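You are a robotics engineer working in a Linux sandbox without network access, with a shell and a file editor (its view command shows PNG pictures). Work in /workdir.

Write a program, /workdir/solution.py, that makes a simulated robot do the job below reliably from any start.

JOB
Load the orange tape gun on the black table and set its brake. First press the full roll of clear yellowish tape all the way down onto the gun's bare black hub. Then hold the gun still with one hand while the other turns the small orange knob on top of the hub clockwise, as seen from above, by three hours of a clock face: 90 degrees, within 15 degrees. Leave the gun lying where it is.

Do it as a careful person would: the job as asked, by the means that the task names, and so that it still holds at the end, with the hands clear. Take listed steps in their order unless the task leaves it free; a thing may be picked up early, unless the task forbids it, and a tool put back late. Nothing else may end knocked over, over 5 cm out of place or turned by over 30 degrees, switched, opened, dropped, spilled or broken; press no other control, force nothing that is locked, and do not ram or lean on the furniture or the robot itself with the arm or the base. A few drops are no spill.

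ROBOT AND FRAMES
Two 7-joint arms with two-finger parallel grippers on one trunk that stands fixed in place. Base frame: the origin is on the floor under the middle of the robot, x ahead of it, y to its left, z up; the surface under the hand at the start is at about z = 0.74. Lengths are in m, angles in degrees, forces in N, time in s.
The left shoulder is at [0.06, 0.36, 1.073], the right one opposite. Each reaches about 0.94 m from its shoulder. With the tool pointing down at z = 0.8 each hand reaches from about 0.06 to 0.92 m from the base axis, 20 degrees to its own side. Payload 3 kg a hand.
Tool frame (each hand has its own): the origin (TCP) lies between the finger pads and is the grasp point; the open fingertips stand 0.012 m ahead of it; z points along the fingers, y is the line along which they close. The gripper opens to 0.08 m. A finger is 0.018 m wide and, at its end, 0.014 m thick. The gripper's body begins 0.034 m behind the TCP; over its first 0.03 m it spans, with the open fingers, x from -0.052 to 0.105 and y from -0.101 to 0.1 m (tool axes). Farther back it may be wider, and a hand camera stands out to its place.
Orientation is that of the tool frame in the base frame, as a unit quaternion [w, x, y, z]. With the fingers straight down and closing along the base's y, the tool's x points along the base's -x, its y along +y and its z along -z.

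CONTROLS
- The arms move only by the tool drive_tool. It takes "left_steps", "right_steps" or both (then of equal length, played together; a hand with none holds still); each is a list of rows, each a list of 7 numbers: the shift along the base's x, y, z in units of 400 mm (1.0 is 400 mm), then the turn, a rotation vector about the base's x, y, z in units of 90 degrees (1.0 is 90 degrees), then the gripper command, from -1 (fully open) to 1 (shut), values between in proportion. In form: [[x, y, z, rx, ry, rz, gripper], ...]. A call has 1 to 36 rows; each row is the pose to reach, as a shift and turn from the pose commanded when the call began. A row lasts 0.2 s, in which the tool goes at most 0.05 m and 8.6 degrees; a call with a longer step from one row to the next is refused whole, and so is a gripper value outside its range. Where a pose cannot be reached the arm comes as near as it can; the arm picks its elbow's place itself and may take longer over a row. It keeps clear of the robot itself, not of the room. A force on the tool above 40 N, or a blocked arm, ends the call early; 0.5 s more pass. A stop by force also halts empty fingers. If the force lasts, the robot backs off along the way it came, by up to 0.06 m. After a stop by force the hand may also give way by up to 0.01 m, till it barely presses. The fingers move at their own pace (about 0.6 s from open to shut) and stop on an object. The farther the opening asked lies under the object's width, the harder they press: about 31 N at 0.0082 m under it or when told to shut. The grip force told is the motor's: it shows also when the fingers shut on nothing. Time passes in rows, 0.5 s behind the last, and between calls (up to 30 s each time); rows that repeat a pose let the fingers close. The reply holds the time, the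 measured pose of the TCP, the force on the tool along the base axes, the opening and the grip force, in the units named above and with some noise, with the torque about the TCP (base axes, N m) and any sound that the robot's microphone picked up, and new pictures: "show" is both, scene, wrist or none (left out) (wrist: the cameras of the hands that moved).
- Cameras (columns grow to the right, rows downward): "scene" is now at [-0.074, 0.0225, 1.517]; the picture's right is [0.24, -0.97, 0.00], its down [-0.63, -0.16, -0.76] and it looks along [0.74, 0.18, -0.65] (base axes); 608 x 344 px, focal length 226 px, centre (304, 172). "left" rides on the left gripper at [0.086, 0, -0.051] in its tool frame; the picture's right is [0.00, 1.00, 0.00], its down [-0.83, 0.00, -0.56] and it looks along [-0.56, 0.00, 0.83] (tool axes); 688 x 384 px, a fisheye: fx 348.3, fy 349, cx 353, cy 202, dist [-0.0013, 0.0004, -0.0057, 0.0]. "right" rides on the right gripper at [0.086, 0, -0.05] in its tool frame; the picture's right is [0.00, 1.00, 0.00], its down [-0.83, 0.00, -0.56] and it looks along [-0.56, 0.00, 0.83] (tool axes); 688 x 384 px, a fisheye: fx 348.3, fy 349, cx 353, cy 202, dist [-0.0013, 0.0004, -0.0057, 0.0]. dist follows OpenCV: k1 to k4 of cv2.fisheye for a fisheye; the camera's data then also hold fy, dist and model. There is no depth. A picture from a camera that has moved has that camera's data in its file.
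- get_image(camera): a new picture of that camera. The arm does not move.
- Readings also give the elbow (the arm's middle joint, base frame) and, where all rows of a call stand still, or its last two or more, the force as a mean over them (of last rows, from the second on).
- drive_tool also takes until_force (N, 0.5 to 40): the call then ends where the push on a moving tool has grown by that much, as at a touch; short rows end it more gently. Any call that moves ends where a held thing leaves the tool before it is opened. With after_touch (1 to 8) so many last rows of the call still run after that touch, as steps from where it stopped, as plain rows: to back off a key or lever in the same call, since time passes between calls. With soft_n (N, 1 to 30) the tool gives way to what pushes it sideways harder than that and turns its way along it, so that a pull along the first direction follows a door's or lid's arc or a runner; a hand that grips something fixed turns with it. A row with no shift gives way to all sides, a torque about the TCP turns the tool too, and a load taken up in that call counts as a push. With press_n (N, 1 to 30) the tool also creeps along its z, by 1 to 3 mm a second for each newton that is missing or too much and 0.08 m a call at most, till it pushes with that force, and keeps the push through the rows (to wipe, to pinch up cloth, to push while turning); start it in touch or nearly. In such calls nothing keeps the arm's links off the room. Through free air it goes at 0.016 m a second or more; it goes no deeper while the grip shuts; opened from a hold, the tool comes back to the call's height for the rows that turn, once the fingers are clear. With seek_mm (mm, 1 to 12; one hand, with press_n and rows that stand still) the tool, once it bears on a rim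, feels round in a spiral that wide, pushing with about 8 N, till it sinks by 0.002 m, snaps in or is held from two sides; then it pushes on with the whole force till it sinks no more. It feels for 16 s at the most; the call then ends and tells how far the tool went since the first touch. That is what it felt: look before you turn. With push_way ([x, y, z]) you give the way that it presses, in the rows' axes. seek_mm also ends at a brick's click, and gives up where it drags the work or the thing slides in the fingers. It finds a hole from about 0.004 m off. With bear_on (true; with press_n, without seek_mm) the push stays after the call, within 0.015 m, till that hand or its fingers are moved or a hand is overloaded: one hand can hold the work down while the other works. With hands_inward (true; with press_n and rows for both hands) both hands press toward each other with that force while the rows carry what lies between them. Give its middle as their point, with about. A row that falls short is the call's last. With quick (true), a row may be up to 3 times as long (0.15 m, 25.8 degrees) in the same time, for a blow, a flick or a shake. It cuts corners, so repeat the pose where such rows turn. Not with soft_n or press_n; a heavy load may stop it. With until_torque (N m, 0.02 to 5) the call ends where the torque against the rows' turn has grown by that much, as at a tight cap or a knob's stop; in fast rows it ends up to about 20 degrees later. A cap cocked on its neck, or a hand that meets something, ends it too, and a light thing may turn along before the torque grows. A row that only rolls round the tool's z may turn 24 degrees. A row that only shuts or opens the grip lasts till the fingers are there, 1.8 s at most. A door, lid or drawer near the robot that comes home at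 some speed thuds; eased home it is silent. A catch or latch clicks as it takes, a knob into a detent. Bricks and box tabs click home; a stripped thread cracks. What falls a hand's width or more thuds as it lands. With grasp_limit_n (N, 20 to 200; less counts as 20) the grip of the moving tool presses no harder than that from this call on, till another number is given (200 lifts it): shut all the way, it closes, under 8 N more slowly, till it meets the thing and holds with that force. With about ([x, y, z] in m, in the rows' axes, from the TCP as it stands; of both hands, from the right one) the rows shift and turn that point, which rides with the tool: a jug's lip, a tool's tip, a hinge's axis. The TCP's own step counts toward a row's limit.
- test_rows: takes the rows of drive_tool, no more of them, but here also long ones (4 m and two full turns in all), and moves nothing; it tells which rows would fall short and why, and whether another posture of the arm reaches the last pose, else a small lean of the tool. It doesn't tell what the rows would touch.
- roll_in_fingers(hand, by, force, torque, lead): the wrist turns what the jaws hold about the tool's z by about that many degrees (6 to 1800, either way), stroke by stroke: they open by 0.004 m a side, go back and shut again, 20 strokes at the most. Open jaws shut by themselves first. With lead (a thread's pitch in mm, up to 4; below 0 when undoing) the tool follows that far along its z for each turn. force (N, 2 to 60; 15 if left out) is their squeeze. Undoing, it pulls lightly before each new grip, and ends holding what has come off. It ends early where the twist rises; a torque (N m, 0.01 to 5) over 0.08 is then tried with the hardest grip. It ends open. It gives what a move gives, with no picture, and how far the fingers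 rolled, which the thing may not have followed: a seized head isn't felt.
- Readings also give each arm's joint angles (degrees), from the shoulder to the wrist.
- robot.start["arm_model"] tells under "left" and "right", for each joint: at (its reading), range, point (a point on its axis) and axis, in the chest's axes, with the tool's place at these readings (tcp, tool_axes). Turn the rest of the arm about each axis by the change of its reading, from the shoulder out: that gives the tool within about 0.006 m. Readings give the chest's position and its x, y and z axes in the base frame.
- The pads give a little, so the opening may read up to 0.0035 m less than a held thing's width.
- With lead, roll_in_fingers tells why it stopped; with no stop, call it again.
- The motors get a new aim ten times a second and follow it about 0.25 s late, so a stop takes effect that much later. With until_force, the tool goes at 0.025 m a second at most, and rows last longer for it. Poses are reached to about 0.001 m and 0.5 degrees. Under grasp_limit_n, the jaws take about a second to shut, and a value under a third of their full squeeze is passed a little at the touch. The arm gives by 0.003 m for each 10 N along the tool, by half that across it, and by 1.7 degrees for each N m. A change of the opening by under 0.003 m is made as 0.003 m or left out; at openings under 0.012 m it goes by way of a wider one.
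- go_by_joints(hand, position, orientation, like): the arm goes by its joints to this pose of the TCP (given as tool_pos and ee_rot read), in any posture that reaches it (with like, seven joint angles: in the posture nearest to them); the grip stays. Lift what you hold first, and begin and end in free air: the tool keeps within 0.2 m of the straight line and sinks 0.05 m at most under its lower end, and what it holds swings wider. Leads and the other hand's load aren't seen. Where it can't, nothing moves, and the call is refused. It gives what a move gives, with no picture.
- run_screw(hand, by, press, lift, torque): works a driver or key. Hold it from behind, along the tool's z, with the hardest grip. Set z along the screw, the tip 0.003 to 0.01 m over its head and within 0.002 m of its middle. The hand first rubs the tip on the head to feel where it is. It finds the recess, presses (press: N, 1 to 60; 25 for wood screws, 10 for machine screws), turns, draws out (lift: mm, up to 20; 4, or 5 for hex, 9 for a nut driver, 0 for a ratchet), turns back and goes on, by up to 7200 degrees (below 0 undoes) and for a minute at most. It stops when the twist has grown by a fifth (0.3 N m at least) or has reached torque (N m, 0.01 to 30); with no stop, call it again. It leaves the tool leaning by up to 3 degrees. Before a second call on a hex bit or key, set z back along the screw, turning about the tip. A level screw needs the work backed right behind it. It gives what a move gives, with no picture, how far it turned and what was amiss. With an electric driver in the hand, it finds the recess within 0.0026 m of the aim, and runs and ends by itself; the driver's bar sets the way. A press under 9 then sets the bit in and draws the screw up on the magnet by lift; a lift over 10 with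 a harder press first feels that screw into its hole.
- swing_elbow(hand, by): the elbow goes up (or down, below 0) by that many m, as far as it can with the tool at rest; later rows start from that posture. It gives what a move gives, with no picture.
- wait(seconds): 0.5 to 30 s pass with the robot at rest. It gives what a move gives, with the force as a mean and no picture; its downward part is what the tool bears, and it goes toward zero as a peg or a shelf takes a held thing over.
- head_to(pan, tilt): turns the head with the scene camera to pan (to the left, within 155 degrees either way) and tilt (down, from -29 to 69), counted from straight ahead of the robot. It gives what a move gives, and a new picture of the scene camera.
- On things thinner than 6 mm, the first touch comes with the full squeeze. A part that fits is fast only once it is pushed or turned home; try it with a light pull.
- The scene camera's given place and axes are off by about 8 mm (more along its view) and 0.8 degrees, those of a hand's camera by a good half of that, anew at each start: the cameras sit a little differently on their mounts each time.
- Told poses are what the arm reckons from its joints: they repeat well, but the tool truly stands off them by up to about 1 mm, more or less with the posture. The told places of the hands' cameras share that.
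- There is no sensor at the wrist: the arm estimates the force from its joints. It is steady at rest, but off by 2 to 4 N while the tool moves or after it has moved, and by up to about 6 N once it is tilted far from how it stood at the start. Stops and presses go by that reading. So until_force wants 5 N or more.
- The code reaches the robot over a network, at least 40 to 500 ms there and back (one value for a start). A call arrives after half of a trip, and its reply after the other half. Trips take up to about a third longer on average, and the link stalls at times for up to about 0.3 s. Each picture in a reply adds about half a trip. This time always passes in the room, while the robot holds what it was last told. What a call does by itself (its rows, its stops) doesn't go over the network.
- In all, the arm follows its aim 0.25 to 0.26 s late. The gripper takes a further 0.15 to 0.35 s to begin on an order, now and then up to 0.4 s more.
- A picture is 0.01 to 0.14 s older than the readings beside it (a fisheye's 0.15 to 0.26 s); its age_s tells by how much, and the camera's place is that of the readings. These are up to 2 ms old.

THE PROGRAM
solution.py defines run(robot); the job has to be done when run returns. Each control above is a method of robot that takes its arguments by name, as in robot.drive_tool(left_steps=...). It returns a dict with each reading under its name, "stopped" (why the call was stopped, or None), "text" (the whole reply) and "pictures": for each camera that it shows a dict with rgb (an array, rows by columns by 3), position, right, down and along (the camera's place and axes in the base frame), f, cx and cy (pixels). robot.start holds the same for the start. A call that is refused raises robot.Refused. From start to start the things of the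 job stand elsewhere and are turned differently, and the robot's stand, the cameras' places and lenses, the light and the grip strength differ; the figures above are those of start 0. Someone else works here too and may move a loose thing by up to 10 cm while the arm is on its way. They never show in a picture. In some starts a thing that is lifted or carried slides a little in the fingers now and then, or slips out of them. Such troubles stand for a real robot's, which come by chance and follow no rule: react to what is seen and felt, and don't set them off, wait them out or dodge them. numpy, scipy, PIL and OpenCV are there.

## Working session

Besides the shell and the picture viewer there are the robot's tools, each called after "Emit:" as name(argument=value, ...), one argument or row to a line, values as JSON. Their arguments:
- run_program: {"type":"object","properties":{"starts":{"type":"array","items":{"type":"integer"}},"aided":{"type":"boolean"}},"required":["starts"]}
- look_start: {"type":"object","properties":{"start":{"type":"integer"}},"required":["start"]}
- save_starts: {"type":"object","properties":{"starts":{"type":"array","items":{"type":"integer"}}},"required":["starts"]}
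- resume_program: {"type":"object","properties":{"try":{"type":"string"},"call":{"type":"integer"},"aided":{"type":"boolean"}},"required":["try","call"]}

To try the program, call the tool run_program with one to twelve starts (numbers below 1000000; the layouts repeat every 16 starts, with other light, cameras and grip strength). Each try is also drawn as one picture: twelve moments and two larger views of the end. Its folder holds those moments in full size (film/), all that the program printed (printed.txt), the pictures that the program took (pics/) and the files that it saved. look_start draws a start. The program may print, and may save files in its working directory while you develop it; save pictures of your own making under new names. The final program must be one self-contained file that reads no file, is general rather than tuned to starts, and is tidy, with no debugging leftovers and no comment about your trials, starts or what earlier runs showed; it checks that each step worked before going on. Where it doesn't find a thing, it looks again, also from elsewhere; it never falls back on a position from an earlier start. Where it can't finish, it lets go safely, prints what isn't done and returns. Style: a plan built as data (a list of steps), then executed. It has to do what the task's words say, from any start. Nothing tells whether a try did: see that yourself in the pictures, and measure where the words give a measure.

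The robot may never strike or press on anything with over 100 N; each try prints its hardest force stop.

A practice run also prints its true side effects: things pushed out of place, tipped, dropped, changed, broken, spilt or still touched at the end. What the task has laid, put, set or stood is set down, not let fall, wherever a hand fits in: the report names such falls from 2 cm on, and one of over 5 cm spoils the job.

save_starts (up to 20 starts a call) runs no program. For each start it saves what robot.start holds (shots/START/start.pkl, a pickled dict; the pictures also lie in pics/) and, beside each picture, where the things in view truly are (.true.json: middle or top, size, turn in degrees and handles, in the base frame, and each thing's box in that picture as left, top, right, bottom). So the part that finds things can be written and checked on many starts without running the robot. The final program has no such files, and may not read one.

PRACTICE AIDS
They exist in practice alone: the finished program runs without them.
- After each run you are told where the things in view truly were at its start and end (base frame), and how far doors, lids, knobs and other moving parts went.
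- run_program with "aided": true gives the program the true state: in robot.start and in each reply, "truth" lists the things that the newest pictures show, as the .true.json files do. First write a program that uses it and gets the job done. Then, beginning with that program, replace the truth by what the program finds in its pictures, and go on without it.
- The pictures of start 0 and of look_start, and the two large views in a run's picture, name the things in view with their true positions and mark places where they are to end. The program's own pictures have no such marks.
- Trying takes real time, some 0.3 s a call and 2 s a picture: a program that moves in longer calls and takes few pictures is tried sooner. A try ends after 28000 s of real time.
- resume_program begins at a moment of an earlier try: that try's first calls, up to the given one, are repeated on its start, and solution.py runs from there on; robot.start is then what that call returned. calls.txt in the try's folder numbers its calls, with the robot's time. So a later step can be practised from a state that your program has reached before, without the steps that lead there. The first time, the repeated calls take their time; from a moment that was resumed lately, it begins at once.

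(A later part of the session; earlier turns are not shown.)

Emit:
run_program(
  starts=[1,6,10,13,14,15],
  aided=true,
)

```text
start 1: the program ran to its end; ended at 155 s after 84 calls; force stops 0; side effects: none; picture: runs/019_start1/film.png
truly, at the start (base frame, m): clear tape roll middle [0.547, -0.162, 0.776], turned 98.0 degrees; orange tape gun hub top [0.597, 0.072, 0.746], turned -90.0 degrees; orange tape gun middle [0.687, 0.034, 0.782], turned -90.0 degrees; orange gun brake knob middle [0.597, 0.072, 0.823], turned to 0.0 degrees (shut 0.0, open 180.0); third clear tape length middle [0.497, -0.135, 0.776], turned to 0.0 degrees (shut 0.0, open 140.0); second clear tape length middle [0.51, -0.118, 0.776], turned to -0.0 degrees (shut 0.0, open 140.0); first clear tape length middle [0.529, -0.108, 0.776], turned to -0.0 degrees (shut 0.0, open 140.0); orange gun wiper middle [0.596, -0.047, 0.782], turned to 0.0 degrees (shut -20.0, open 50.0); orange gun roller middle [0.661, -0.026, 0.782], turned to -0.0 degrees (shut 0.0, open 360.0); orange gun hub spring middle [0.615, 0.103, 0.778], slid to -0.0 (shut 0.0, open 0.004); orange gun tape guide middle [0.688, -0.008, 0.786], turned to -0.2 degrees (shut 0.0, open 38.0); orange gun hub middle [0.597, 0.071, 0.777], turned to -0.0 degrees (shut 0.0, open 360.0)
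truly, at the end (base frame, m): clear tape roll middle [0.6, 0.074, 0.782], turned 131.0 degrees; orange tape gun middle [0.689, 0.035, 0.782], turned -91.0 degrees; orange gun brake knob middle [0.6, 0.074, 0.823], turned to 89.9 degrees (shut 0.0, open 180.0)
truly, parts that move: orange gun brake knob turns from 0 (shut) to 180 (open) degrees: 0 at the start, 0 to 89.9 on the way, 89.9 at the end; third clear tape length turns from 0 (shut) to 140 (open) degrees: 0 at the start, 0 to 0 on the way, -0 at the end; second clear tape length turns from 0 (shut) to 140 (open) degrees: -0 at the start, -0 to -0 on the way, -0 at the end; first clear tape length turns from 0 (shut) to 140 (open) degrees: -0 at the start, -0.1 to -0 on the way, -0 at the end; orange gun wiper turns from -20 (shut) to 50 (open) degrees: 0 at the start, -0.1 to 0 on the way, 0 at the end; orange gun roller turns from 0 (shut) to 360 (open) degrees: -0 at the start, -0.1 to -0 on the way, -0.1 at the end; orange gun hub spring slides from 0 (shut) to 4 (open) mm: -0 at the start, -0 to 2.6 on the way, 2.1 at the end; orange gun tape guide turns from 0 (shut) to 38 (open) degrees: -0.2 at the start, -0.2 to -0.2 on the way, -0.2 at the end
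Could not set the roll on the hub: test drop.
The roll is seated and the brake is set.

start 6: the program ran to its end; ended at 168 s after 91 calls; force stops 0; side effects: none; picture: runs/019_start6/film.png
truly, at the start (base frame, m): clear tape roll middle [0.537, -0.214, 0.776], turned -147.0 degrees; orange tape gun hub top [0.547, 0.122, 0.746], turned -90.0 degrees; orange tape gun middle [0.637, 0.084, 0.782], turned -90.0 degrees; orange gun brake knob middle [0.547, 0.122, 0.823], turned to 0.0 degrees (shut 0.0, open 180.0); clear tape end middle [0.583, -0.18, 0.776], turned to 0.0 degrees (shut 0.0, open 140.0); orange gun roller middle [0.611, 0.024, 0.782], turned to -0.0 degrees (shut 0.0, open 360.0); orange gun wiper middle [0.546, 0.004, 0.782], turned to 0.0 degrees (shut -20.0, open 50.0); orange gun tape guide middle [0.638, 0.042, 0.786], turned to -0.2 degrees (shut 0.0, open 38.0); orange gun hub spring middle [0.565, 0.153, 0.778], slid to -0.0 (shut 0.0, open 0.004); orange gun hub middle [0.547, 0.121, 0.777], turned to -0.0 degrees (shut 0.0, open 360.0)
truly, at the end (base frame, m): clear tape roll middle [0.542, 0.107, 0.782], turned -148.0 degrees; orange tape gun middle [0.635, 0.08, 0.782], turned -83.0 degrees; orange gun brake knob middle [0.541, 0.106, 0.823], turned to 90.4 degrees (shut 0.0, open 180.0)
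truly, parts that move: orange gun brake knob turns from 0 (shut) to 180 (open) degrees: 0 at the start, 0 to 90.4 on the way, 90.4 at the end; clear tape end turns from 0 (shut) to 140 (open) degrees: 0 at the start, 0 to 0 on the way, 0 at the end; orange gun roller turns from 0 (shut) to 360 (open) degrees: -0 at the start, -0.1 to -0 on the way, -0.1 at the end; orange gun wiper turns from -20 (shut) to 50 (open) degrees: 0 at the start, -0.1 to 0 on the way, 0 at the end; orange gun tape guide turns from 0 (shut) to 38 (open) degrees: -0.2 at the start, -0.2 to -0.2 on the way, -0.2 at the end; orange gun hub spring slides from 0 (shut) to 4 (open) mm: -0 at the start, -0 to 2.1 on the way, 1.6 at the end; orange gun hub turns from 0 (shut) to 360 (open) degrees: -0 at the start, -23.5 to -0 on the way, -20 at the end; eighth clear tape length turns from 0 (shut) to 140 (open) degrees: 0 at the start, 0 to 0 on the way, -0 at the end
Could not set the roll on the hub: test drop.
The roll is seated and the brake is set.

start 10: the program ran to its end; ended at 157 s after 82 calls; force stops 0; side effects: none; picture: runs/019_start10/film.png
truly, at the start (base frame, m): clear tape roll middle [0.59, -0.08, 0.776], turned -156.0 degrees; orange tape gun hub top [0.597, 0.222, 0.746], turned -90.0 degrees; orange tape gun middle [0.687, 0.184, 0.782], turned -90.0 degrees; orange gun brake knob middle [0.597, 0.222, 0.823], turned to 0.0 degrees (shut 0.0, open 180.0); orange gun hub spring middle [0.615, 0.253, 0.778], slid to -0.0 (shut 0.0, open 0.004); orange gun hub middle [0.597, 0.221, 0.777], turned to -0.0 degrees (shut 0.0, open 360.0); orange gun wiper middle [0.596, 0.104, 0.782], turned to 0.0 degrees (shut -20.0, open 50.0); orange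 gun roller middle [0.661, 0.124, 0.782], turned to -0.0 degrees (shut 0.0, open 360.0); orange gun tape guide middle [0.688, 0.142, 0.786], turned to -0.2 degrees (shut 0.0, open 38.0)
truly, at the end (base frame, m): clear tape roll middle [0.597, 0.225, 0.782], turned -112.0 degrees; orange tape gun middle [0.686, 0.185, 0.782], turned -90.0 degrees; orange gun brake knob middle [0.597, 0.224, 0.823], turned to 89.6 degrees (shut 0.0, open 180.0)
truly, parts that move: orange gun brake knob turns from 0 (shut) to 180 (open) degrees: 0 at the start, 0 to 89.6 on the way, 89.6 at the end; orange gun hub spring slides from 0 (shut) to 4 (open) mm: -0 at the start, -0 to 2.3 on the way, 1.6 at the end; orange gun hub turns from 0 (shut) to 360 (open) degrees: -0 at the start, -6.1 to 8.3 on the way, 8.1 at the end; orange gun wiper turns from -20 (shut) to 50 (open) degrees: 0 at the start, -0.1 to 0 on the way, -0 at the end; orange gun roller turns from 0 (shut) to 360 (open) degrees: -0 at the start, -0.1 to -0 on the way, -0.1 at the end; orange gun tape guide turns from 0 (shut) to 38 (open) degrees: -0.2 at the start, -0.2 to -0.2 on the way, -0.2 at the end; clear tape end turns from 0 (shut) to 140 (open) degrees: 0 at the start, 0 to 0 on the way, 0 at the end; eighth clear tape length turns from 0 (shut) to 140 (open) degrees: 0 at the start, 0 to 0 on the way, 0 at the end
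Could not set the roll on the hub: test drop.
Could not ease the roll upright: the roll still sits askew.
The roll is seated and the brake is set.

start 13: the program ran to its end; ended at 172 s after 100 calls; force stops 0; side effects: none; picture: runs/019_start13/film.png
truly, at the start (base frame, m): clear tape roll middle [0.524, -0.221, 0.776], turned 164.0 degrees; orange tape gun hub top [0.697, 0.122, 0.746], turned -90.0 degrees; orange tape gun middle [0.787, 0.084, 0.782], turned -90.0 degrees; orange gun brake knob middle [0.697, 0.122, 0.823], turned to 0.0 degrees (shut 0.0, open 180.0); orange gun hub spring middle [0.715, 0.153, 0.778], slid to -0.0 (shut 0.0, open 0.004); orange gun hub middle [0.697, 0.121, 0.777], turned to -0.0 degrees (shut 0.0, open 360.0); orange gun wiper middle [0.696, 0.003, 0.782], turned to 0.0 degrees (shut -20.0, open 50.0); orange gun roller middle [0.761, 0.024, 0.782], turned to -0.0 degrees (shut 0.0, open 360.0); orange gun tape guide middle [0.788, 0.042, 0.786], turned to -0.2 degrees (shut 0.0, open 38.0)
truly, at the end (base frame, m): clear tape roll middle [0.699, 0.122, 0.782], turned -91.0 degrees; orange tape gun middle [0.789, 0.084, 0.782], turned -89.0 degrees; orange gun brake knob middle [0.699, 0.121, 0.823], turned to 89.5 degrees (shut 0.0, open 180.0)
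truly, parts that move: orange gun brake knob turns from 0 (shut) to 180 (open) degrees: 0 at the start, 0 to 89.5 on the way, 89.5 at the end; orange gun hub spring slides from 0 (shut) to 4 (open) mm: -0 at the start, -0 to 1.7 on the way, 1.6 at the end; orange gun hub turns from 0 (shut) to 360 (open) degrees: -0 at the start, -2 to -0 on the way, -1.6 at the end; orange gun wiper turns from -20 (shut) to 50 (open) degrees: 0 at the start, 0 to 0 on the way, 0 at the end; orange gun roller turns from 0 (shut) to 360 (open) degrees: -0 at the start, -0.1 to -0 on the way, -0.1 at the end; orange gun tape guide turns from 0 (shut) to 38 (open) degrees: -0.2 at the start, -0.2 to -0.2 on the way, -0.2 at the end; clear tape end turns from 0 (shut) to 140 (open) degrees: 0 at the start, 0 to 0 on the way, 0 at the end; eighth clear tape length turns from 0 (shut) to 140 (open) degrees: 0 at the start, 0 to 0 on the way, 0 at the end
Could not set the roll on the hub: the roll slipped out of the fingers.
Could not set the roll on the hub: test drop.
The roll is seated and the brake is set.

start 14: the program ran to its end; ended at 197 s after 92 calls; force stops 0; side effects: none; picture: runs/019_start14/film.png
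truly, at the start (base frame, m): clear tape roll middle [0.833, -0.32, 0.776], turned -133.0 degrees; orange tape gun hub top [0.647, 0.022, 0.746], turned -90.0 degrees; orange tape gun middle [0.737, -0.016, 0.782], turned -90.0 degrees; orange gun brake knob middle [0.647, 0.022, 0.823], turned to 0.0 degrees (shut 0.0, open 180.0); orange gun hub spring middle [0.665, 0.053, 0.778], slid to -0.0 (shut 0.0, open 0.004); orange gun hub middle [0.647, 0.021, 0.777], turned to -0.0 degrees (shut 0.0, open 360.0); orange gun wiper middle [0.646, -0.097, 0.782], turned to 0.0 degrees (shut -20.0, open 50.0); orange gun roller middle [0.711, -0.076, 0.782], turned to -0.0 degrees (shut 0.0, open 360.0); orange gun tape guide middle [0.738, -0.058, 0.786], turned to -0.2 degrees (shut 0.0, open 38.0)
truly, at the end (base frame, m): clear tape roll middle [0.648, 0.026, 0.782], turned -115.0 degrees; orange tape gun middle [0.737, -0.016, 0.782], turned -92.0 degrees; orange gun brake knob middle [0.648, 0.025, 0.823], turned to 89.7 degrees (shut 0.0, open 180.0)
truly, parts that move: orange gun brake knob turns from 0 (shut) to 180 (open) degrees: 0 at the start, 0 to 89.7 on the way, 89.7 at the end; orange gun hub spring slides from 0 (shut) to 4 (open) mm: -0 at the start, -0 to 4 on the way, 1.6 at the end; orange gun hub turns from 0 (shut) to 360 (open) degrees: -0 at the start, -0 to 7.4 on the way, 7.2 at the end; orange gun wiper turns from -20 (shut) to 50 (open) degrees: 0 at the start, 0 to 0 on the way, 0 at the end; orange gun roller turns from 0 (shut) to 360 (open) degrees: -0 at the start, -0.1 to -0 on the way, -0.1 at the end; orange gun tape guide turns from 0 (shut) to 38 (open) degrees: -0.2 at the start, -0.2 to -0.2 on the way, -0.2 at the end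; first clear tape length turns from 0 (shut) to 140 (open) degrees: -0 at the start, -0 to -0 on the way, 0 at the end; second clear tape length turns from 0 (shut) to 140 (open) degrees: -0 at the start, -0 to -0 on the way, 0 at the end
Could not set the roll on the hub: the roll slipped out of the fingers.
Could not set the roll on the hub: test drop.
The roll is seated and the brake is set.

start 15: the program ran to its end; ended at 149 s after 82 calls; force stops 0; side effects: none; picture: runs/019_start15/film.png
truly, at the start (base frame, m): clear tape roll middle [0.554, -0.168, 0.776], turned -115.0 degrees; orange tape gun hub top [0.647, 0.122, 0.746], turned -90.0 degrees; orange tape gun middle [0.737, 0.084, 0.782], turned -90.0 degrees; orange gun brake knob middle [0.647, 0.122, 0.823], turned to 0.0 degrees (shut 0.0, open 180.0); clear tape end middle [0.576, -0.115, 0.776], turned to 0.0 degrees (shut 0.0, open 140.0); eighth clear tape length middle [0.594, -0.127, 0.776], turned to 0.0 degrees (shut 0.0, open 140.0); orange gun hub spring middle [0.665, 0.153, 0.778], slid to -0.0 (shut 0.0, open 0.004); orange gun wiper middle [0.646, 0.003, 0.782], turned to 0.0 degrees (shut -20.0, open 50.0); orange gun hub middle [0.647, 0.121, 0.777], turned to -0.0 degrees (shut 0.0, open 360.0); orange gun roller middle [0.711, 0.024, 0.782], turned to -0.0 degrees (shut 0.0, open 360.0)
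truly, at the end (base frame, m): clear tape roll middle [0.647, 0.122, 0.782], turned -27.0 degrees; orange tape gun middle [0.737, 0.085, 0.782], turned -89.0 degrees; orange gun brake knob middle [0.647, 0.121, 0.823], turned to 89.3 degrees (shut 0.0, open 180.0)
truly, parts that move: orange gun brake knob turns from 0 (shut) to 180 (open) degrees: 0 at the start, 0 to 89.3 on the way, 89.3 at the end; clear tape end turns from 0 (shut) to 140 (open) degrees: 0 at the start, 0 to 0 on the way, 0 at the end; eighth clear tape length turns from 0 (shut) to 140 (open) degrees: 0 at the start, 0 to 0 on the way, 0 at the end; orange gun hub spring slides from 0 (shut) to 4 (open) mm: -0 at the start, -0 to 2.4 on the way, 1.9 at the end; orange gun wiper turns from -20 (shut) to 50 (open) degrees: 0 at the start, 0 to 0 on the way, -0 at the end; orange gun hub turns from 0 (shut) to 360 (open) degrees: -0 at the start, -0.6 to 1 on the way, -0.6 at the end; orange gun roller turns from 0 (shut) to 360 (open) degrees: -0 at the start, -0.1 to -0 on the way, -0.1 at the end; orange gun tape guide turns from 0 (shut) to 38 (open) degrees: -0.2 at the start, -0.2 to -0.2 on the way, -0.2 at the end
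Could not set the roll on the hub: test drop.
The roll is seated and the brake is set.
```

```bash
cd /workdir && wc -l solution.py && cat solution.py | sed -n 1,420p
```

```text
1012 solution.py
"""Load the tape gun with the roll of tape, then set its brake by a quarter turn of the knob.

Things are found by colour and then placed exactly by fitting their edges to the hand cameras' pictures.
Lengths are in m, angles in degrees, forces in N. A thing's own frame has its origin under it, z up; the gun's
stands on the hub's axis, with x toward the handle.
"""
import math
from typing import Callable, NamedTuple

import cv2
import numpy as np
from scipy.ndimage import gaussian_filter, gaussian_filter1d, map_coordinates
from scipy.optimize import least_squares
from scipy.spatial.transform import Rotation

# The table and the things on it; heights count from the table.
TABLE_Z = 0.74
TABLE_MIDDLE, TABLE_SPAN = (0.65, 0.05), 0.55
ROLL_HEIGHT, ROLL_RADIUS, CORE_INNER, CORE_OUTER = 0.072, 0.058, 0.0382, 0.0424
WALL_RADIUS, WALL_WIDTH = 0.048, 0.0205
SEAT, HUB_TOP, KNOB_TOP, NUT_TOP = 0.006, 0.072, 0.0895, 0.096
PLATE_TOP, HANDLE_TOP, INSERT_TOP = 0.0848, 0.0557, 0.0565
KNOB_WIDTH, PLATE_LENGTH = 0.0217, 0.0583
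GUN_MIDDLE = (0.07, -0.03, 0.08)
GUN_MARKS = [(0, 0, KNOB_TOP), (0.045, -0.1, PLATE_TOP), (0.16, 0.015, INSERT_TOP)]
GUN_DISCS = [(0, 0, 0.04), (0.045, -0.1, 0.04), (0, -0.125, 0.025), (0.095, -0.075, 0.025), (0.088, -0.02, 0.04),
             (0.14, 0.005, 0.025), (0.19, 0.025, 0.028)]

# The robot.
SIDES = {"left": 1, "right": -1}
SHOULDER = (0.06, 0.36)
PARK = (0.42, 0.50, 1.18)
REACH = 0.79
FINGERTIP, FULLY_OPEN = 0.012, 0.08
HAND_DISCS = [(0, -0.08, 0.03), (0, -0.04, 0.03), (0, 0.04, 0.03), (0, 0.08, 0.03), (0.05, 0, 0.025), (0.086, 0, 0.03)]
CAMERA_PLACE, CAMERA_AXIS = np.array([0.086, 0, -0.051]), np.array([-0.56, 0, 0.83])
CLEAR_Z = TABLE_Z + 0.17
LOOKOUTS = [(0.45, 0.2), (0.75, 0.2), (0.6, 0.0)]
SURVEY_VIEWS = [(70, 0.21), (0, 0.3), (-70, 0.21), (-35, 0.24), (35, 0.24)]

# How the job is done.
GRIP_DEPTH, CARRY_HEIGHT = 0.037, NUT_TOP + 0.03
HOLD_PLACE, HOLD_YAW, HOLD_TILT, HOLD_DIP = (0.0485, -0.097, 0.0988), 95, -55, 0.0037
KNOB_YAW, KNOB_TURN = -35, 90

UP = np.array([0.0, 0.0, 1.0])
ANY = math.inf


class Setback(Exception):
    """A step did not work out."""


# ---------------------------------------------------------------- geometry

def heading(degrees):
    return np.array([math.cos(math.radians(degrees)), math.sin(math.radians(degrees)), 0.0])


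def wrap(degrees, period=360):
    return (degrees + period / 2) % period - period / 2


def at_height(point, z):
    return np.array([point[0], point[1], z])


def apart(a, b):
    """The distance between two points as seen from above."""
    return math.hypot(a[0] - b[0], a[1] - b[1])


def tool_axes(yaw, tilt):
    """The fingers point down, the camera looks toward yaw; a tilt under 0 lifts the fingers that way."""
    return Rotation.from_euler("ZY", [yaw, tilt], degrees=True).as_matrix() @ np.diag([-1.0, 1.0, -1.0])


class Pose(NamedTuple):
    place: np.ndarray
    axes: np.ndarray

    @staticmethod
    def on_table(point, yaw=0.0, lift=0.0):
        return Pose(at_height(point, TABLE_Z + lift), Rotation.from_euler("z", yaw, degrees=True).as_matrix())

    @property
    def yaw(self):
        return math.degrees(math.atan2(self.axes[1, 0], self.axes[0, 0]))

    @property
    def lean(self):
        return math.degrees(math.acos(min(1.0, self.axes[2, 2])))

    @property
    def lean_way(self):
        return math.degrees(math.atan2(self.axes[1, 2], self.axes[0, 2]))

    def point(self, local):
        return self.place + np.asarray(local) @ self.axes.T

    def local(self, points):
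        return (np.asarray(points) - self.place) @ self.axes

    def nudged(self, change):
        return Pose(self.point(change[:3]), self.axes @ Rotation.from_rotvec(change[3:]).as_matrix())

    def carrying(self, inner):
        return Pose(self.point(inner.place), self.axes @ inner.axes)

    def seen_from(self, frame):
        return Pose(frame.local(self.place), frame.axes.T @ self.axes)


# ---------------------------------------------------------------- what the things look like

RED, OLIVE, BRIGHT = range(3)
ALWAYS, FAR_SIDE, MOSTLY_FAR_SIDE, NEAR_SIDE, GRAZING = (-ANY, ANY), (-ANY, 0.03), (-ANY, 0.3), (0.03, ANY), (-0.04, 0.04)


def edge_rows(xy, normals, z, channel, slopes):
    """Rows of: point, normal toward the side with less of the channel, channel, view slopes at which it shows."""
    count = len(xy)
    return np.column_stack([xy, np.full(count, z), normals, np.zeros(count), np.tile([channel, *slopes], (count, 1))])


def arc(centre, radius, z, channel, falls, slopes=ALWAYS, span=(0, 360), spacing=0.002):
    """A round edge at which the channel falls outward (1) or inward (-1)."""
    count = round(radius * math.radians(span[1] - span[0]) / spacing)
    outward = np.array([heading(angle)[:2] for angle in np.linspace(*span, count, endpoint=False)])
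    return edge_rows(centre + radius * outward, falls * outward, z, channel, slopes)


def line(start, end, z, slopes=ALWAYS):
    """A straight edge with orange on its left."""
    way = np.subtract(end, start)
    count = max(2, round(np.linalg.norm(way) / 0.0025))
    right = np.array([way[1], -way[0]]) / np.linalg.norm(way)
    return edge_rows(np.linspace(start, end, count), np.tile(right, (count, 1)), z, RED, slopes)


def ring(radius, count):
    return [radius * heading(angle)[:2] for angle in np.linspace(0, 360, count, endpoint=False)]


class Thing(NamedTuple):
    name: str
    colour: int
    patches: list  # (height, weight, points): over 0 where the thing has its colour, under 0 where it has not
    edges: np.ndarray
    yaws: range


HANDLE_EDGES = np.vstack([
    # the outline, then the grey insert
    line((0.2105, 0.0161), (0.2013, 0.0410), HANDLE_TOP, FAR_SIDE),
    line((0.1901, 0.0418), (0.1421, 0.0251), HANDLE_TOP, FAR_SIDE),
    line((0.1338, 0.0224), (0.1121, 0.0108), HANDLE_TOP, FAR_SIDE),
    line((0.1340, 0.0115), (0.1880, 0.0324), INSERT_TOP),
    line((0.1915, 0.0297), (0.1949, 0.0208), INSERT_TOP),
    line((0.1930, 0.0156), (0.1368, -0.0038), INSERT_TOP),
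    line((0.1274, -0.0001), (0.1273, 0.0079), INSERT_TOP),
])

GUN = Thing("tape gun", RED, [
    (PLATE_TOP, 0.25, [(0.025, -0.095), (0.026, -0.110), (0.033, -0.088), (0.033, -0.102), (0.057, -0.089),
                       (0.057, -0.107), (0.072, -0.097)]),
    (PLATE_TOP, -0.1, [(0.06, -0.135), (0.08, -0.125), (0.09, -0.105), (0.04, -0.14)]),
    (HANDLE_TOP, 0.5, [*np.linspace((0.135, 0.017), (0.198, 0.040), 6), (0.115, -0.008),
                       *np.linspace((0.135, -0.009), (0.203, 0.015), 6), (0.202, 0.028)]),
    (HANDLE_TOP, -0.15, np.linspace((0.135, 0.004), (0.187, 0.023), 5)),
    (HANDLE_TOP, -0.3, [*np.linspace((0.135, 0.045), (0.19, 0.064), 4), (0.222, 0.035),
                        *np.linspace((0.15, -0.03), (0.21, -0.01), 4), (0.225, 0.02)]),
    (KNOB_TOP, 0.25, ring(0.009, 8)),
    (HUB_TOP, -0.2, ring(0.026, 10)),
], np.vstack([
    # the cheek plate over the roller, and its two screws
    line((0.0164, -0.0830), (0.0194, -0.1130), PLATE_TOP, MOSTLY_FAR_SIDE),
    line((0.0341, -0.1185), (0.0661, -0.1104), PLATE_TOP, MOSTLY_FAR_SIDE),
    line((0.0660, -0.0843), (0.0380, -0.0792), PLATE_TOP, MOSTLY_FAR_SIDE),
    line((0.0320, -0.0787), (0.0220, -0.0789), PLATE_TOP, MOSTLY_FAR_SIDE),
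    arc((0.0628, -0.0972), 0.0141, PLATE_TOP, RED, 1, MOSTLY_FAR_SIDE, (-60, 60)),
    arc((0.0641, -0.0982), 0.0054, 0.0853, RED, -1, MOSTLY_FAR_SIDE),
    arc((0.0231, -0.0851), 0.0038, 0.0853, RED, -1, MOSTLY_FAR_SIDE),
    HANDLE_EDGES,
    # the knob and its washer
    arc((0, 0), 0.0111, KNOB_TOP, RED, 1, FAR_SIDE),
    arc((0, 0), 0.0078, 0.0904, RED, -1, MOSTLY_FAR_SIDE, spacing=0.0015),
]), range(-180, 180, 3))

ROLL = Thing("tape roll", OLIVE, [
    (ROLL_HEIGHT, 1.0, ring(0.050, 24)),
    (ROLL_HEIGHT, -1.0, ring(0.030, 12) + ring(0.012, 4)),
    (ROLL_HEIGHT, -0.5, ring(0.070, 16)),
], np.vstack([
    arc((0, 0), CORE_INNER, ROLL_HEIGHT, BRIGHT, -1, spacing=0.004),
    arc((0, 0), CORE_OUTER, ROLL_HEIGHT, OLIVE, -1, spacing=0.004),
    arc((0, 0), ROLL_RADIUS, ROLL_HEIGHT, OLIVE, 1, FAR_SIDE, spacing=0.004),
    arc((0, 0), ROLL_RADIUS, 0.0, OLIVE, 1, NEAR_SIDE, spacing=0.004),
    *(arc((0, 0), ROLL_RADIUS, z, OLIVE, 1, GRAZING, spacing=0.003) for z in np.arange(0.006, ROLL_HEIGHT, 0.006)),
]), range(1))

# The roll whichever way it lies, as a lump of colour round its middle, and the ways in which it may rest:
# the height of its middle, its lean, and in how many directions that lean is tried.
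LUMP = ROLL._replace(patches=[(0, 1.0, ring(0.06, 24) + ring(0.045, 24) + ring(0.03, 12)),
                              (0, -1.5, ring(0.09, 24) + ring(0.11, 24))])
RESTS = [(0.04, 0, 1), (0.08, 0, 1), (0.12, 0, 1), (ROLL_RADIUS, 90, 18), (0.1, 25, 8), (0.06, 25, 6), (0.09, 55, 10)]


# ---------------------------------------------------------------- seeing

# How far a fit may take a pose (x, y, z, then turns about them in radians) and a camera from its told place.
ON_TABLE = np.array([0.02, 0.02, 0.0005, 0.001, 0.001, 0.1])
LOOSE = np.array([0.02, 0.02, 0.01, 0.05, 0.05, 0.1])
FREE = np.array([0.03, 0.03, 0.03, 0.3, 0.3, 0.1])
MOUNT_SLACK = np.array([0.004, 0.004, 0.004, 0.008, 0.008, 0.008])
NEARBY = (0.004, 0.002, 0.001)
GOOD_SHARE = 0.6


class View:
    """A picture and its camera. The mount is the camera's offset from its told place, in its own axes."""

    def __init__(self, name, picture, mount):
        self.name, self.lens, self.mount = name, picture, mount
        u, _, v = np.linalg.svd(np.column_stack([picture[key] for key in ("right", "down", "along")]))
        self.told = Pose(np.array(picture["position"], float), u @ v)
        r, g, b = np.moveaxis(np.asarray(picture["rgb"], np.float32), 2, 0)
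        self.channels = np.stack([r - (g + b) / 2, 1.5 * g - 1.9 * b, (r + g + b) / 3])
        red = np.clip(((r - g) / (r + g + b + 30) - 0.08) / 0.1, 0, 1)
        self.masks = {RED: red, OLIVE: np.clip((np.minimum(r, g) - b - 8) / 18, 0, 1) * (1 - red)}

    @property
    def camera(self):
        return self.told.nudged(self.mount)

    def project(self, points):
        x, y, z = np.moveaxis(self.camera.local(points), -1, 0)
        lens = self.lens
        if lens.get("model") == "fisheye":
            off_axis = np.maximum(np.hypot(x, y), 1e-9)
            angle = np.minimum(np.arctan2(off_axis, z), 1.4)
            scale = angle * np.polyval([*lens["dist"][::-1], 1], angle ** 2) / off_axis
        else:
            scale = 1 / np.maximum(z, 1e-6)
        return np.stack([lens["cx"] + lens["f"] * x * scale, lens["cy"] + lens.get("fy", lens["f"]) * y * scale], -1)

    def shows(self, pixels):
        rows, columns = self.channels.shape[1:]
        return np.all((pixels >= 3) & (pixels < (columns - 3, rows - 3)), axis=-1)

    def from_above(self, image, centre, cells, cell):
        """The image laid on the level plane through the centre, indexed by x and y."""
        steps = np.arange(-cells, cells + 1) * cell
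        x, y = np.meshgrid(steps, steps, indexing="ij")
        pixels = self.project(centre + np.stack([x, y, 0 * x], -1))
        return map_coordinates(image, [pixels[..., 1], pixels[..., 0]], order=1)


class Sighting(NamedTuple):
    pose: Pose
    share: float  # of what is due in the picture, the share that is there


def best_of(*sightings):
    return max(sightings, key=lambda sighting: sighting.share)


def search(views, thing, around, span, lift=0.0):
    """Slide the thing's colour patches over the table as the views show it."""
    def layer(z):
        centre = at_height(around, TABLE_Z + lift + z)
        return np.mean([view.from_above(view.masks[thing.colour], centre, cells + border, cell) for view in views], axis=0)

    cell = max(0.002, span / 110)
    cells = round(span / cell)
    border = round(max(np.linalg.norm(points, axis=1).max() for _, _, points in thing.patches) / cell) + 1
    size = 2 * cells + 1
    layers = {z: layer(z) for z in {patch[0] for patch in thing.patches}}
    best, pose = -ANY, None
    for yaw in thing.yaws:
        turn = Pose.on_table(around, yaw).axes[:2, :2]
        score = np.zeros((size, size), np.float32)
        for z, weight, points in thing.patches:
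            for i, j in np.round(np.asarray(points) @ turn.T / cell).astype(int) + border:
                score += weight / len(points) * layers[z][i:i + size, j:j + size]
        score = cv2.GaussianBlur(score, (3, 3), 0)
        peak = np.unravel_index(score.argmax(), score.shape)
        if score[peak] > best:
            best, pose = score[peak], Pose.on_table(np.asarray(around[:2]) + (np.array(peak) - cells) * cell, yaw, lift)
    return Sighting(pose, best)


class Matches(NamedTuple):
    points: np.ndarray
    pixels: np.ndarray
    ways: np.ndarray
    due: int
    reach: float

    def misses(self, view, pose):
        return np.sum((view.project(pose.point(self.points)) - self.pixels) * self.ways, axis=1)


def match_edges(view, edges, pose, distance):
    """Look across each edge point, as far as the distance to either side, for the picture's edge."""
    camera = view.camera.place
    reach = max(2.0, distance * view.lens["f"] / np.linalg.norm(pose.point(edges[:, :3].mean(axis=0)) - camera))
    to_camera = pose.local(camera) - edges[:, :3]
    slope = np.sum(edges[:, 3:6] * to_camera, axis=1) / np.maximum(np.abs(to_camera[:, 2]), 1e-6)
    pixels = view.project(pose.point(edges[:, :3]))
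    due = (slope >= edges[:, 7]) & (slope <= edges[:, 8]) & view.shows(pixels)
    points, normals, channels, pixels = edges[due, :3], edges[due, 3:6], edges[due, 6:7], pixels[due]
    along = view.project(pose.point(points + 1e-4 * np.cross(UP, normals))) - pixels
    across = view.project(pose.point(points + 1e-4 * normals)) - pixels
    ways = along[:, ::-1] * (1, -1) / np.maximum(np.linalg.norm(along, axis=1, keepdims=True), 1e-9)
    ways *= np.sign(np.sum(ways * across, axis=1, keepdims=True))
    steps = np.arange(-round(4 * reach) - 8, round(4 * reach) + 9) / 4
    samples = pixels[:, None] + steps[:, None] * ways[:, None]
    where = [np.broadcast_to(channels, samples.shape[:2]), samples[..., 1], samples[..., 0]]
    profile = map_coordinates(view.channels, where, order=1, mode="nearest")
    fall = -4 * gaussian_filter1d(profile, 3.5, axis=1, order=1, mode="nearest")
    peaks = (fall > 3) & (fall >= np.roll(fall, 1, 1)) & (fall > np.roll(fall, -1, 1)) & (np.abs(steps) <= reach)
    strength = peaks * fall * (1 - 0.5 * np.abs(steps) / reach)
    found = peaks.any(axis=1)
    best = samples[np.arange(len(samples)), strength.argmax(axis=1)]
    return Matches(points[found], best[found], ways[found], len(points), reach)


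def fit(view, edges, pose, slack, distances=(0.008, 0.005, 0.0025, 0.001)):
    """Refine a pose on the edges in the view, looking for them ever nearer."""
    def residuals(x):
        soft = matches.reach / 3
        return np.concatenate([x, soft * np.arcsinh(matches.misses(view, pose.nudged(x * slack)) / soft)])

    x = np.zeros(6)
    for distance in distances:
        matches = match_edges(view, edges, pose.nudged(x * slack), distance)
        x = least_squares(residuals, x, method="lm").x
    pose = pose.nudged(x * slack)
    return Sighting(pose, np.sum(np.abs(matches.misses(view, pose)) < 1.3) / max(matches.due, 50))


def locate(view, thing, around=TABLE_MIDDLE, span=TABLE_SPAN, slack=ON_TABLE):
    """Find a thing that rests level on the table."""
    rough = search([view], thing, around, span).pose
    return fit(view, thing.edges, rough, slack, (0.01, 0.008, 0.005, 0.0025, 0.001, 0.001))


def locate_resting_roll(view, around):
    """Find the roll near a place, however it rests there."""
    best = Sighting(None, 0.0)
    for height, lean, count in RESTS:
        middle = search([view], LUMP, around, 0.1, height).pose.place
        for way in np.linspace(0, 360, count, endpoint=False):
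            axes = Rotation.from_euler("ZY", [way, lean], degrees=True).as_matrix()
            pose = Pose(middle - ROLL_HEIGHT / 2 * axes[:, 2], axes)
            if best.share < 0.9 and pose.local(view.camera.place)[2] > ROLL_HEIGHT:
                best = best_of(best, fit(view, ROLL.edges, pose, FREE, np.geomspace(0.025, 0.001, 9)))
    return best


def confirm_roll(view, expected):
    """The roll's pose in a close view: standing on the table within a hand's breadth, or else about as expected."""
    standing = locate(view, ROLL, expected.place, 0.15)
    if standing.share > 0.8:
        return Pose.on_table(standing.pose.point(ROLL_HEIGHT * UP))
    roll, share = best_of(standing, fit(view, ROLL.edges, expected, LOOSE))
    log("confirm", roll.place.round(4), round(roll.lean, 1), round(share, 2), round(standing.share, 2))  # DEV
    if share < GOOD_SHARE:
        raise Setback("the roll is not where it was seen")
    return roll


def calibrate(sightings, gun):
    """Find the mounts of the hand cameras, and the gun's pose, that bring (view, pose of the gun) pairs to agree.

    Returns the mounts, that pose and the largest disagreement left."""
    def unpack(x):
        return dict(zip(SIDES, x[3:].reshape(2, 6) * MOUNT_SLACK)), gun.nudged(np.array([x[0], x[1], 0, 0, 0, x[2]]) / 100)

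    def misses(x):
        mounts, pose = unpack(x)
        return np.ravel([view.told.nudged(mounts[view.name]).point(marks) - pose.point(GUN_MARKS) for view, marks in seen])

    seen = [(view, view.camera.local(pose.point(GUN_MARKS))) for view, pose in sightings]
    x = least_squares(lambda x: np.concatenate([misses(x) / 0.0007, x[3:]]), np.zeros(15)).x
    return (*unpack(x), np.abs(misses(x)).max())


def nut_phase(view, gun):
    """How the hexagon on the knob is turned, as a complex number: six times its angle, and how plainly it shows."""
    cells, cell = 80, 0.0001
    top = gaussian_filter(view.from_above(view.channels[BRIGHT], gun.point(NUT_TOP * UP), cells, cell), 1.5)
    slope = np.gradient(top, axis=0) + 1j * np.gradient(top, axis=1)
    radius = cell * np.hypot(*np.mgrid[-cells:cells + 1, -cells:cells + 1])
    weight = np.abs(slope) * ((radius > 0.0042) & (radius < 0.0068))
    return np.sum(weight * np.exp(6j * (np.angle(slope) - math.radians(gun.yaw)))) / max(weight.sum(), 1e-9)


# ---------------------------------------------------------------- moving

class Arm:
    """One arm. Its orientation is kept as a yaw, counted on without wrapping, and a tilt (see tool_axes)."""

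    def __init__(self, job, name):
        self.job, self.name, self.side = job, name, SIDES[name]
        self.shoulder = np.array([SHOULDER[0], self.side * SHOULDER[1], 0.0])
        self.opening = FULLY_OPEN
        self.yaw = self.tilt = 0.0
        self.note_angles()

    def read(self, key):
        return self.job.reply[f"{self.name}_{key}"]

    @property
    def pose(self):
        w, x, y, z = self.read("ee_rot")
        return Pose(np.array(self.read("tool_pos"), float), Rotation.from_quat([x, y, z, w]).as_matrix())

    @property
```

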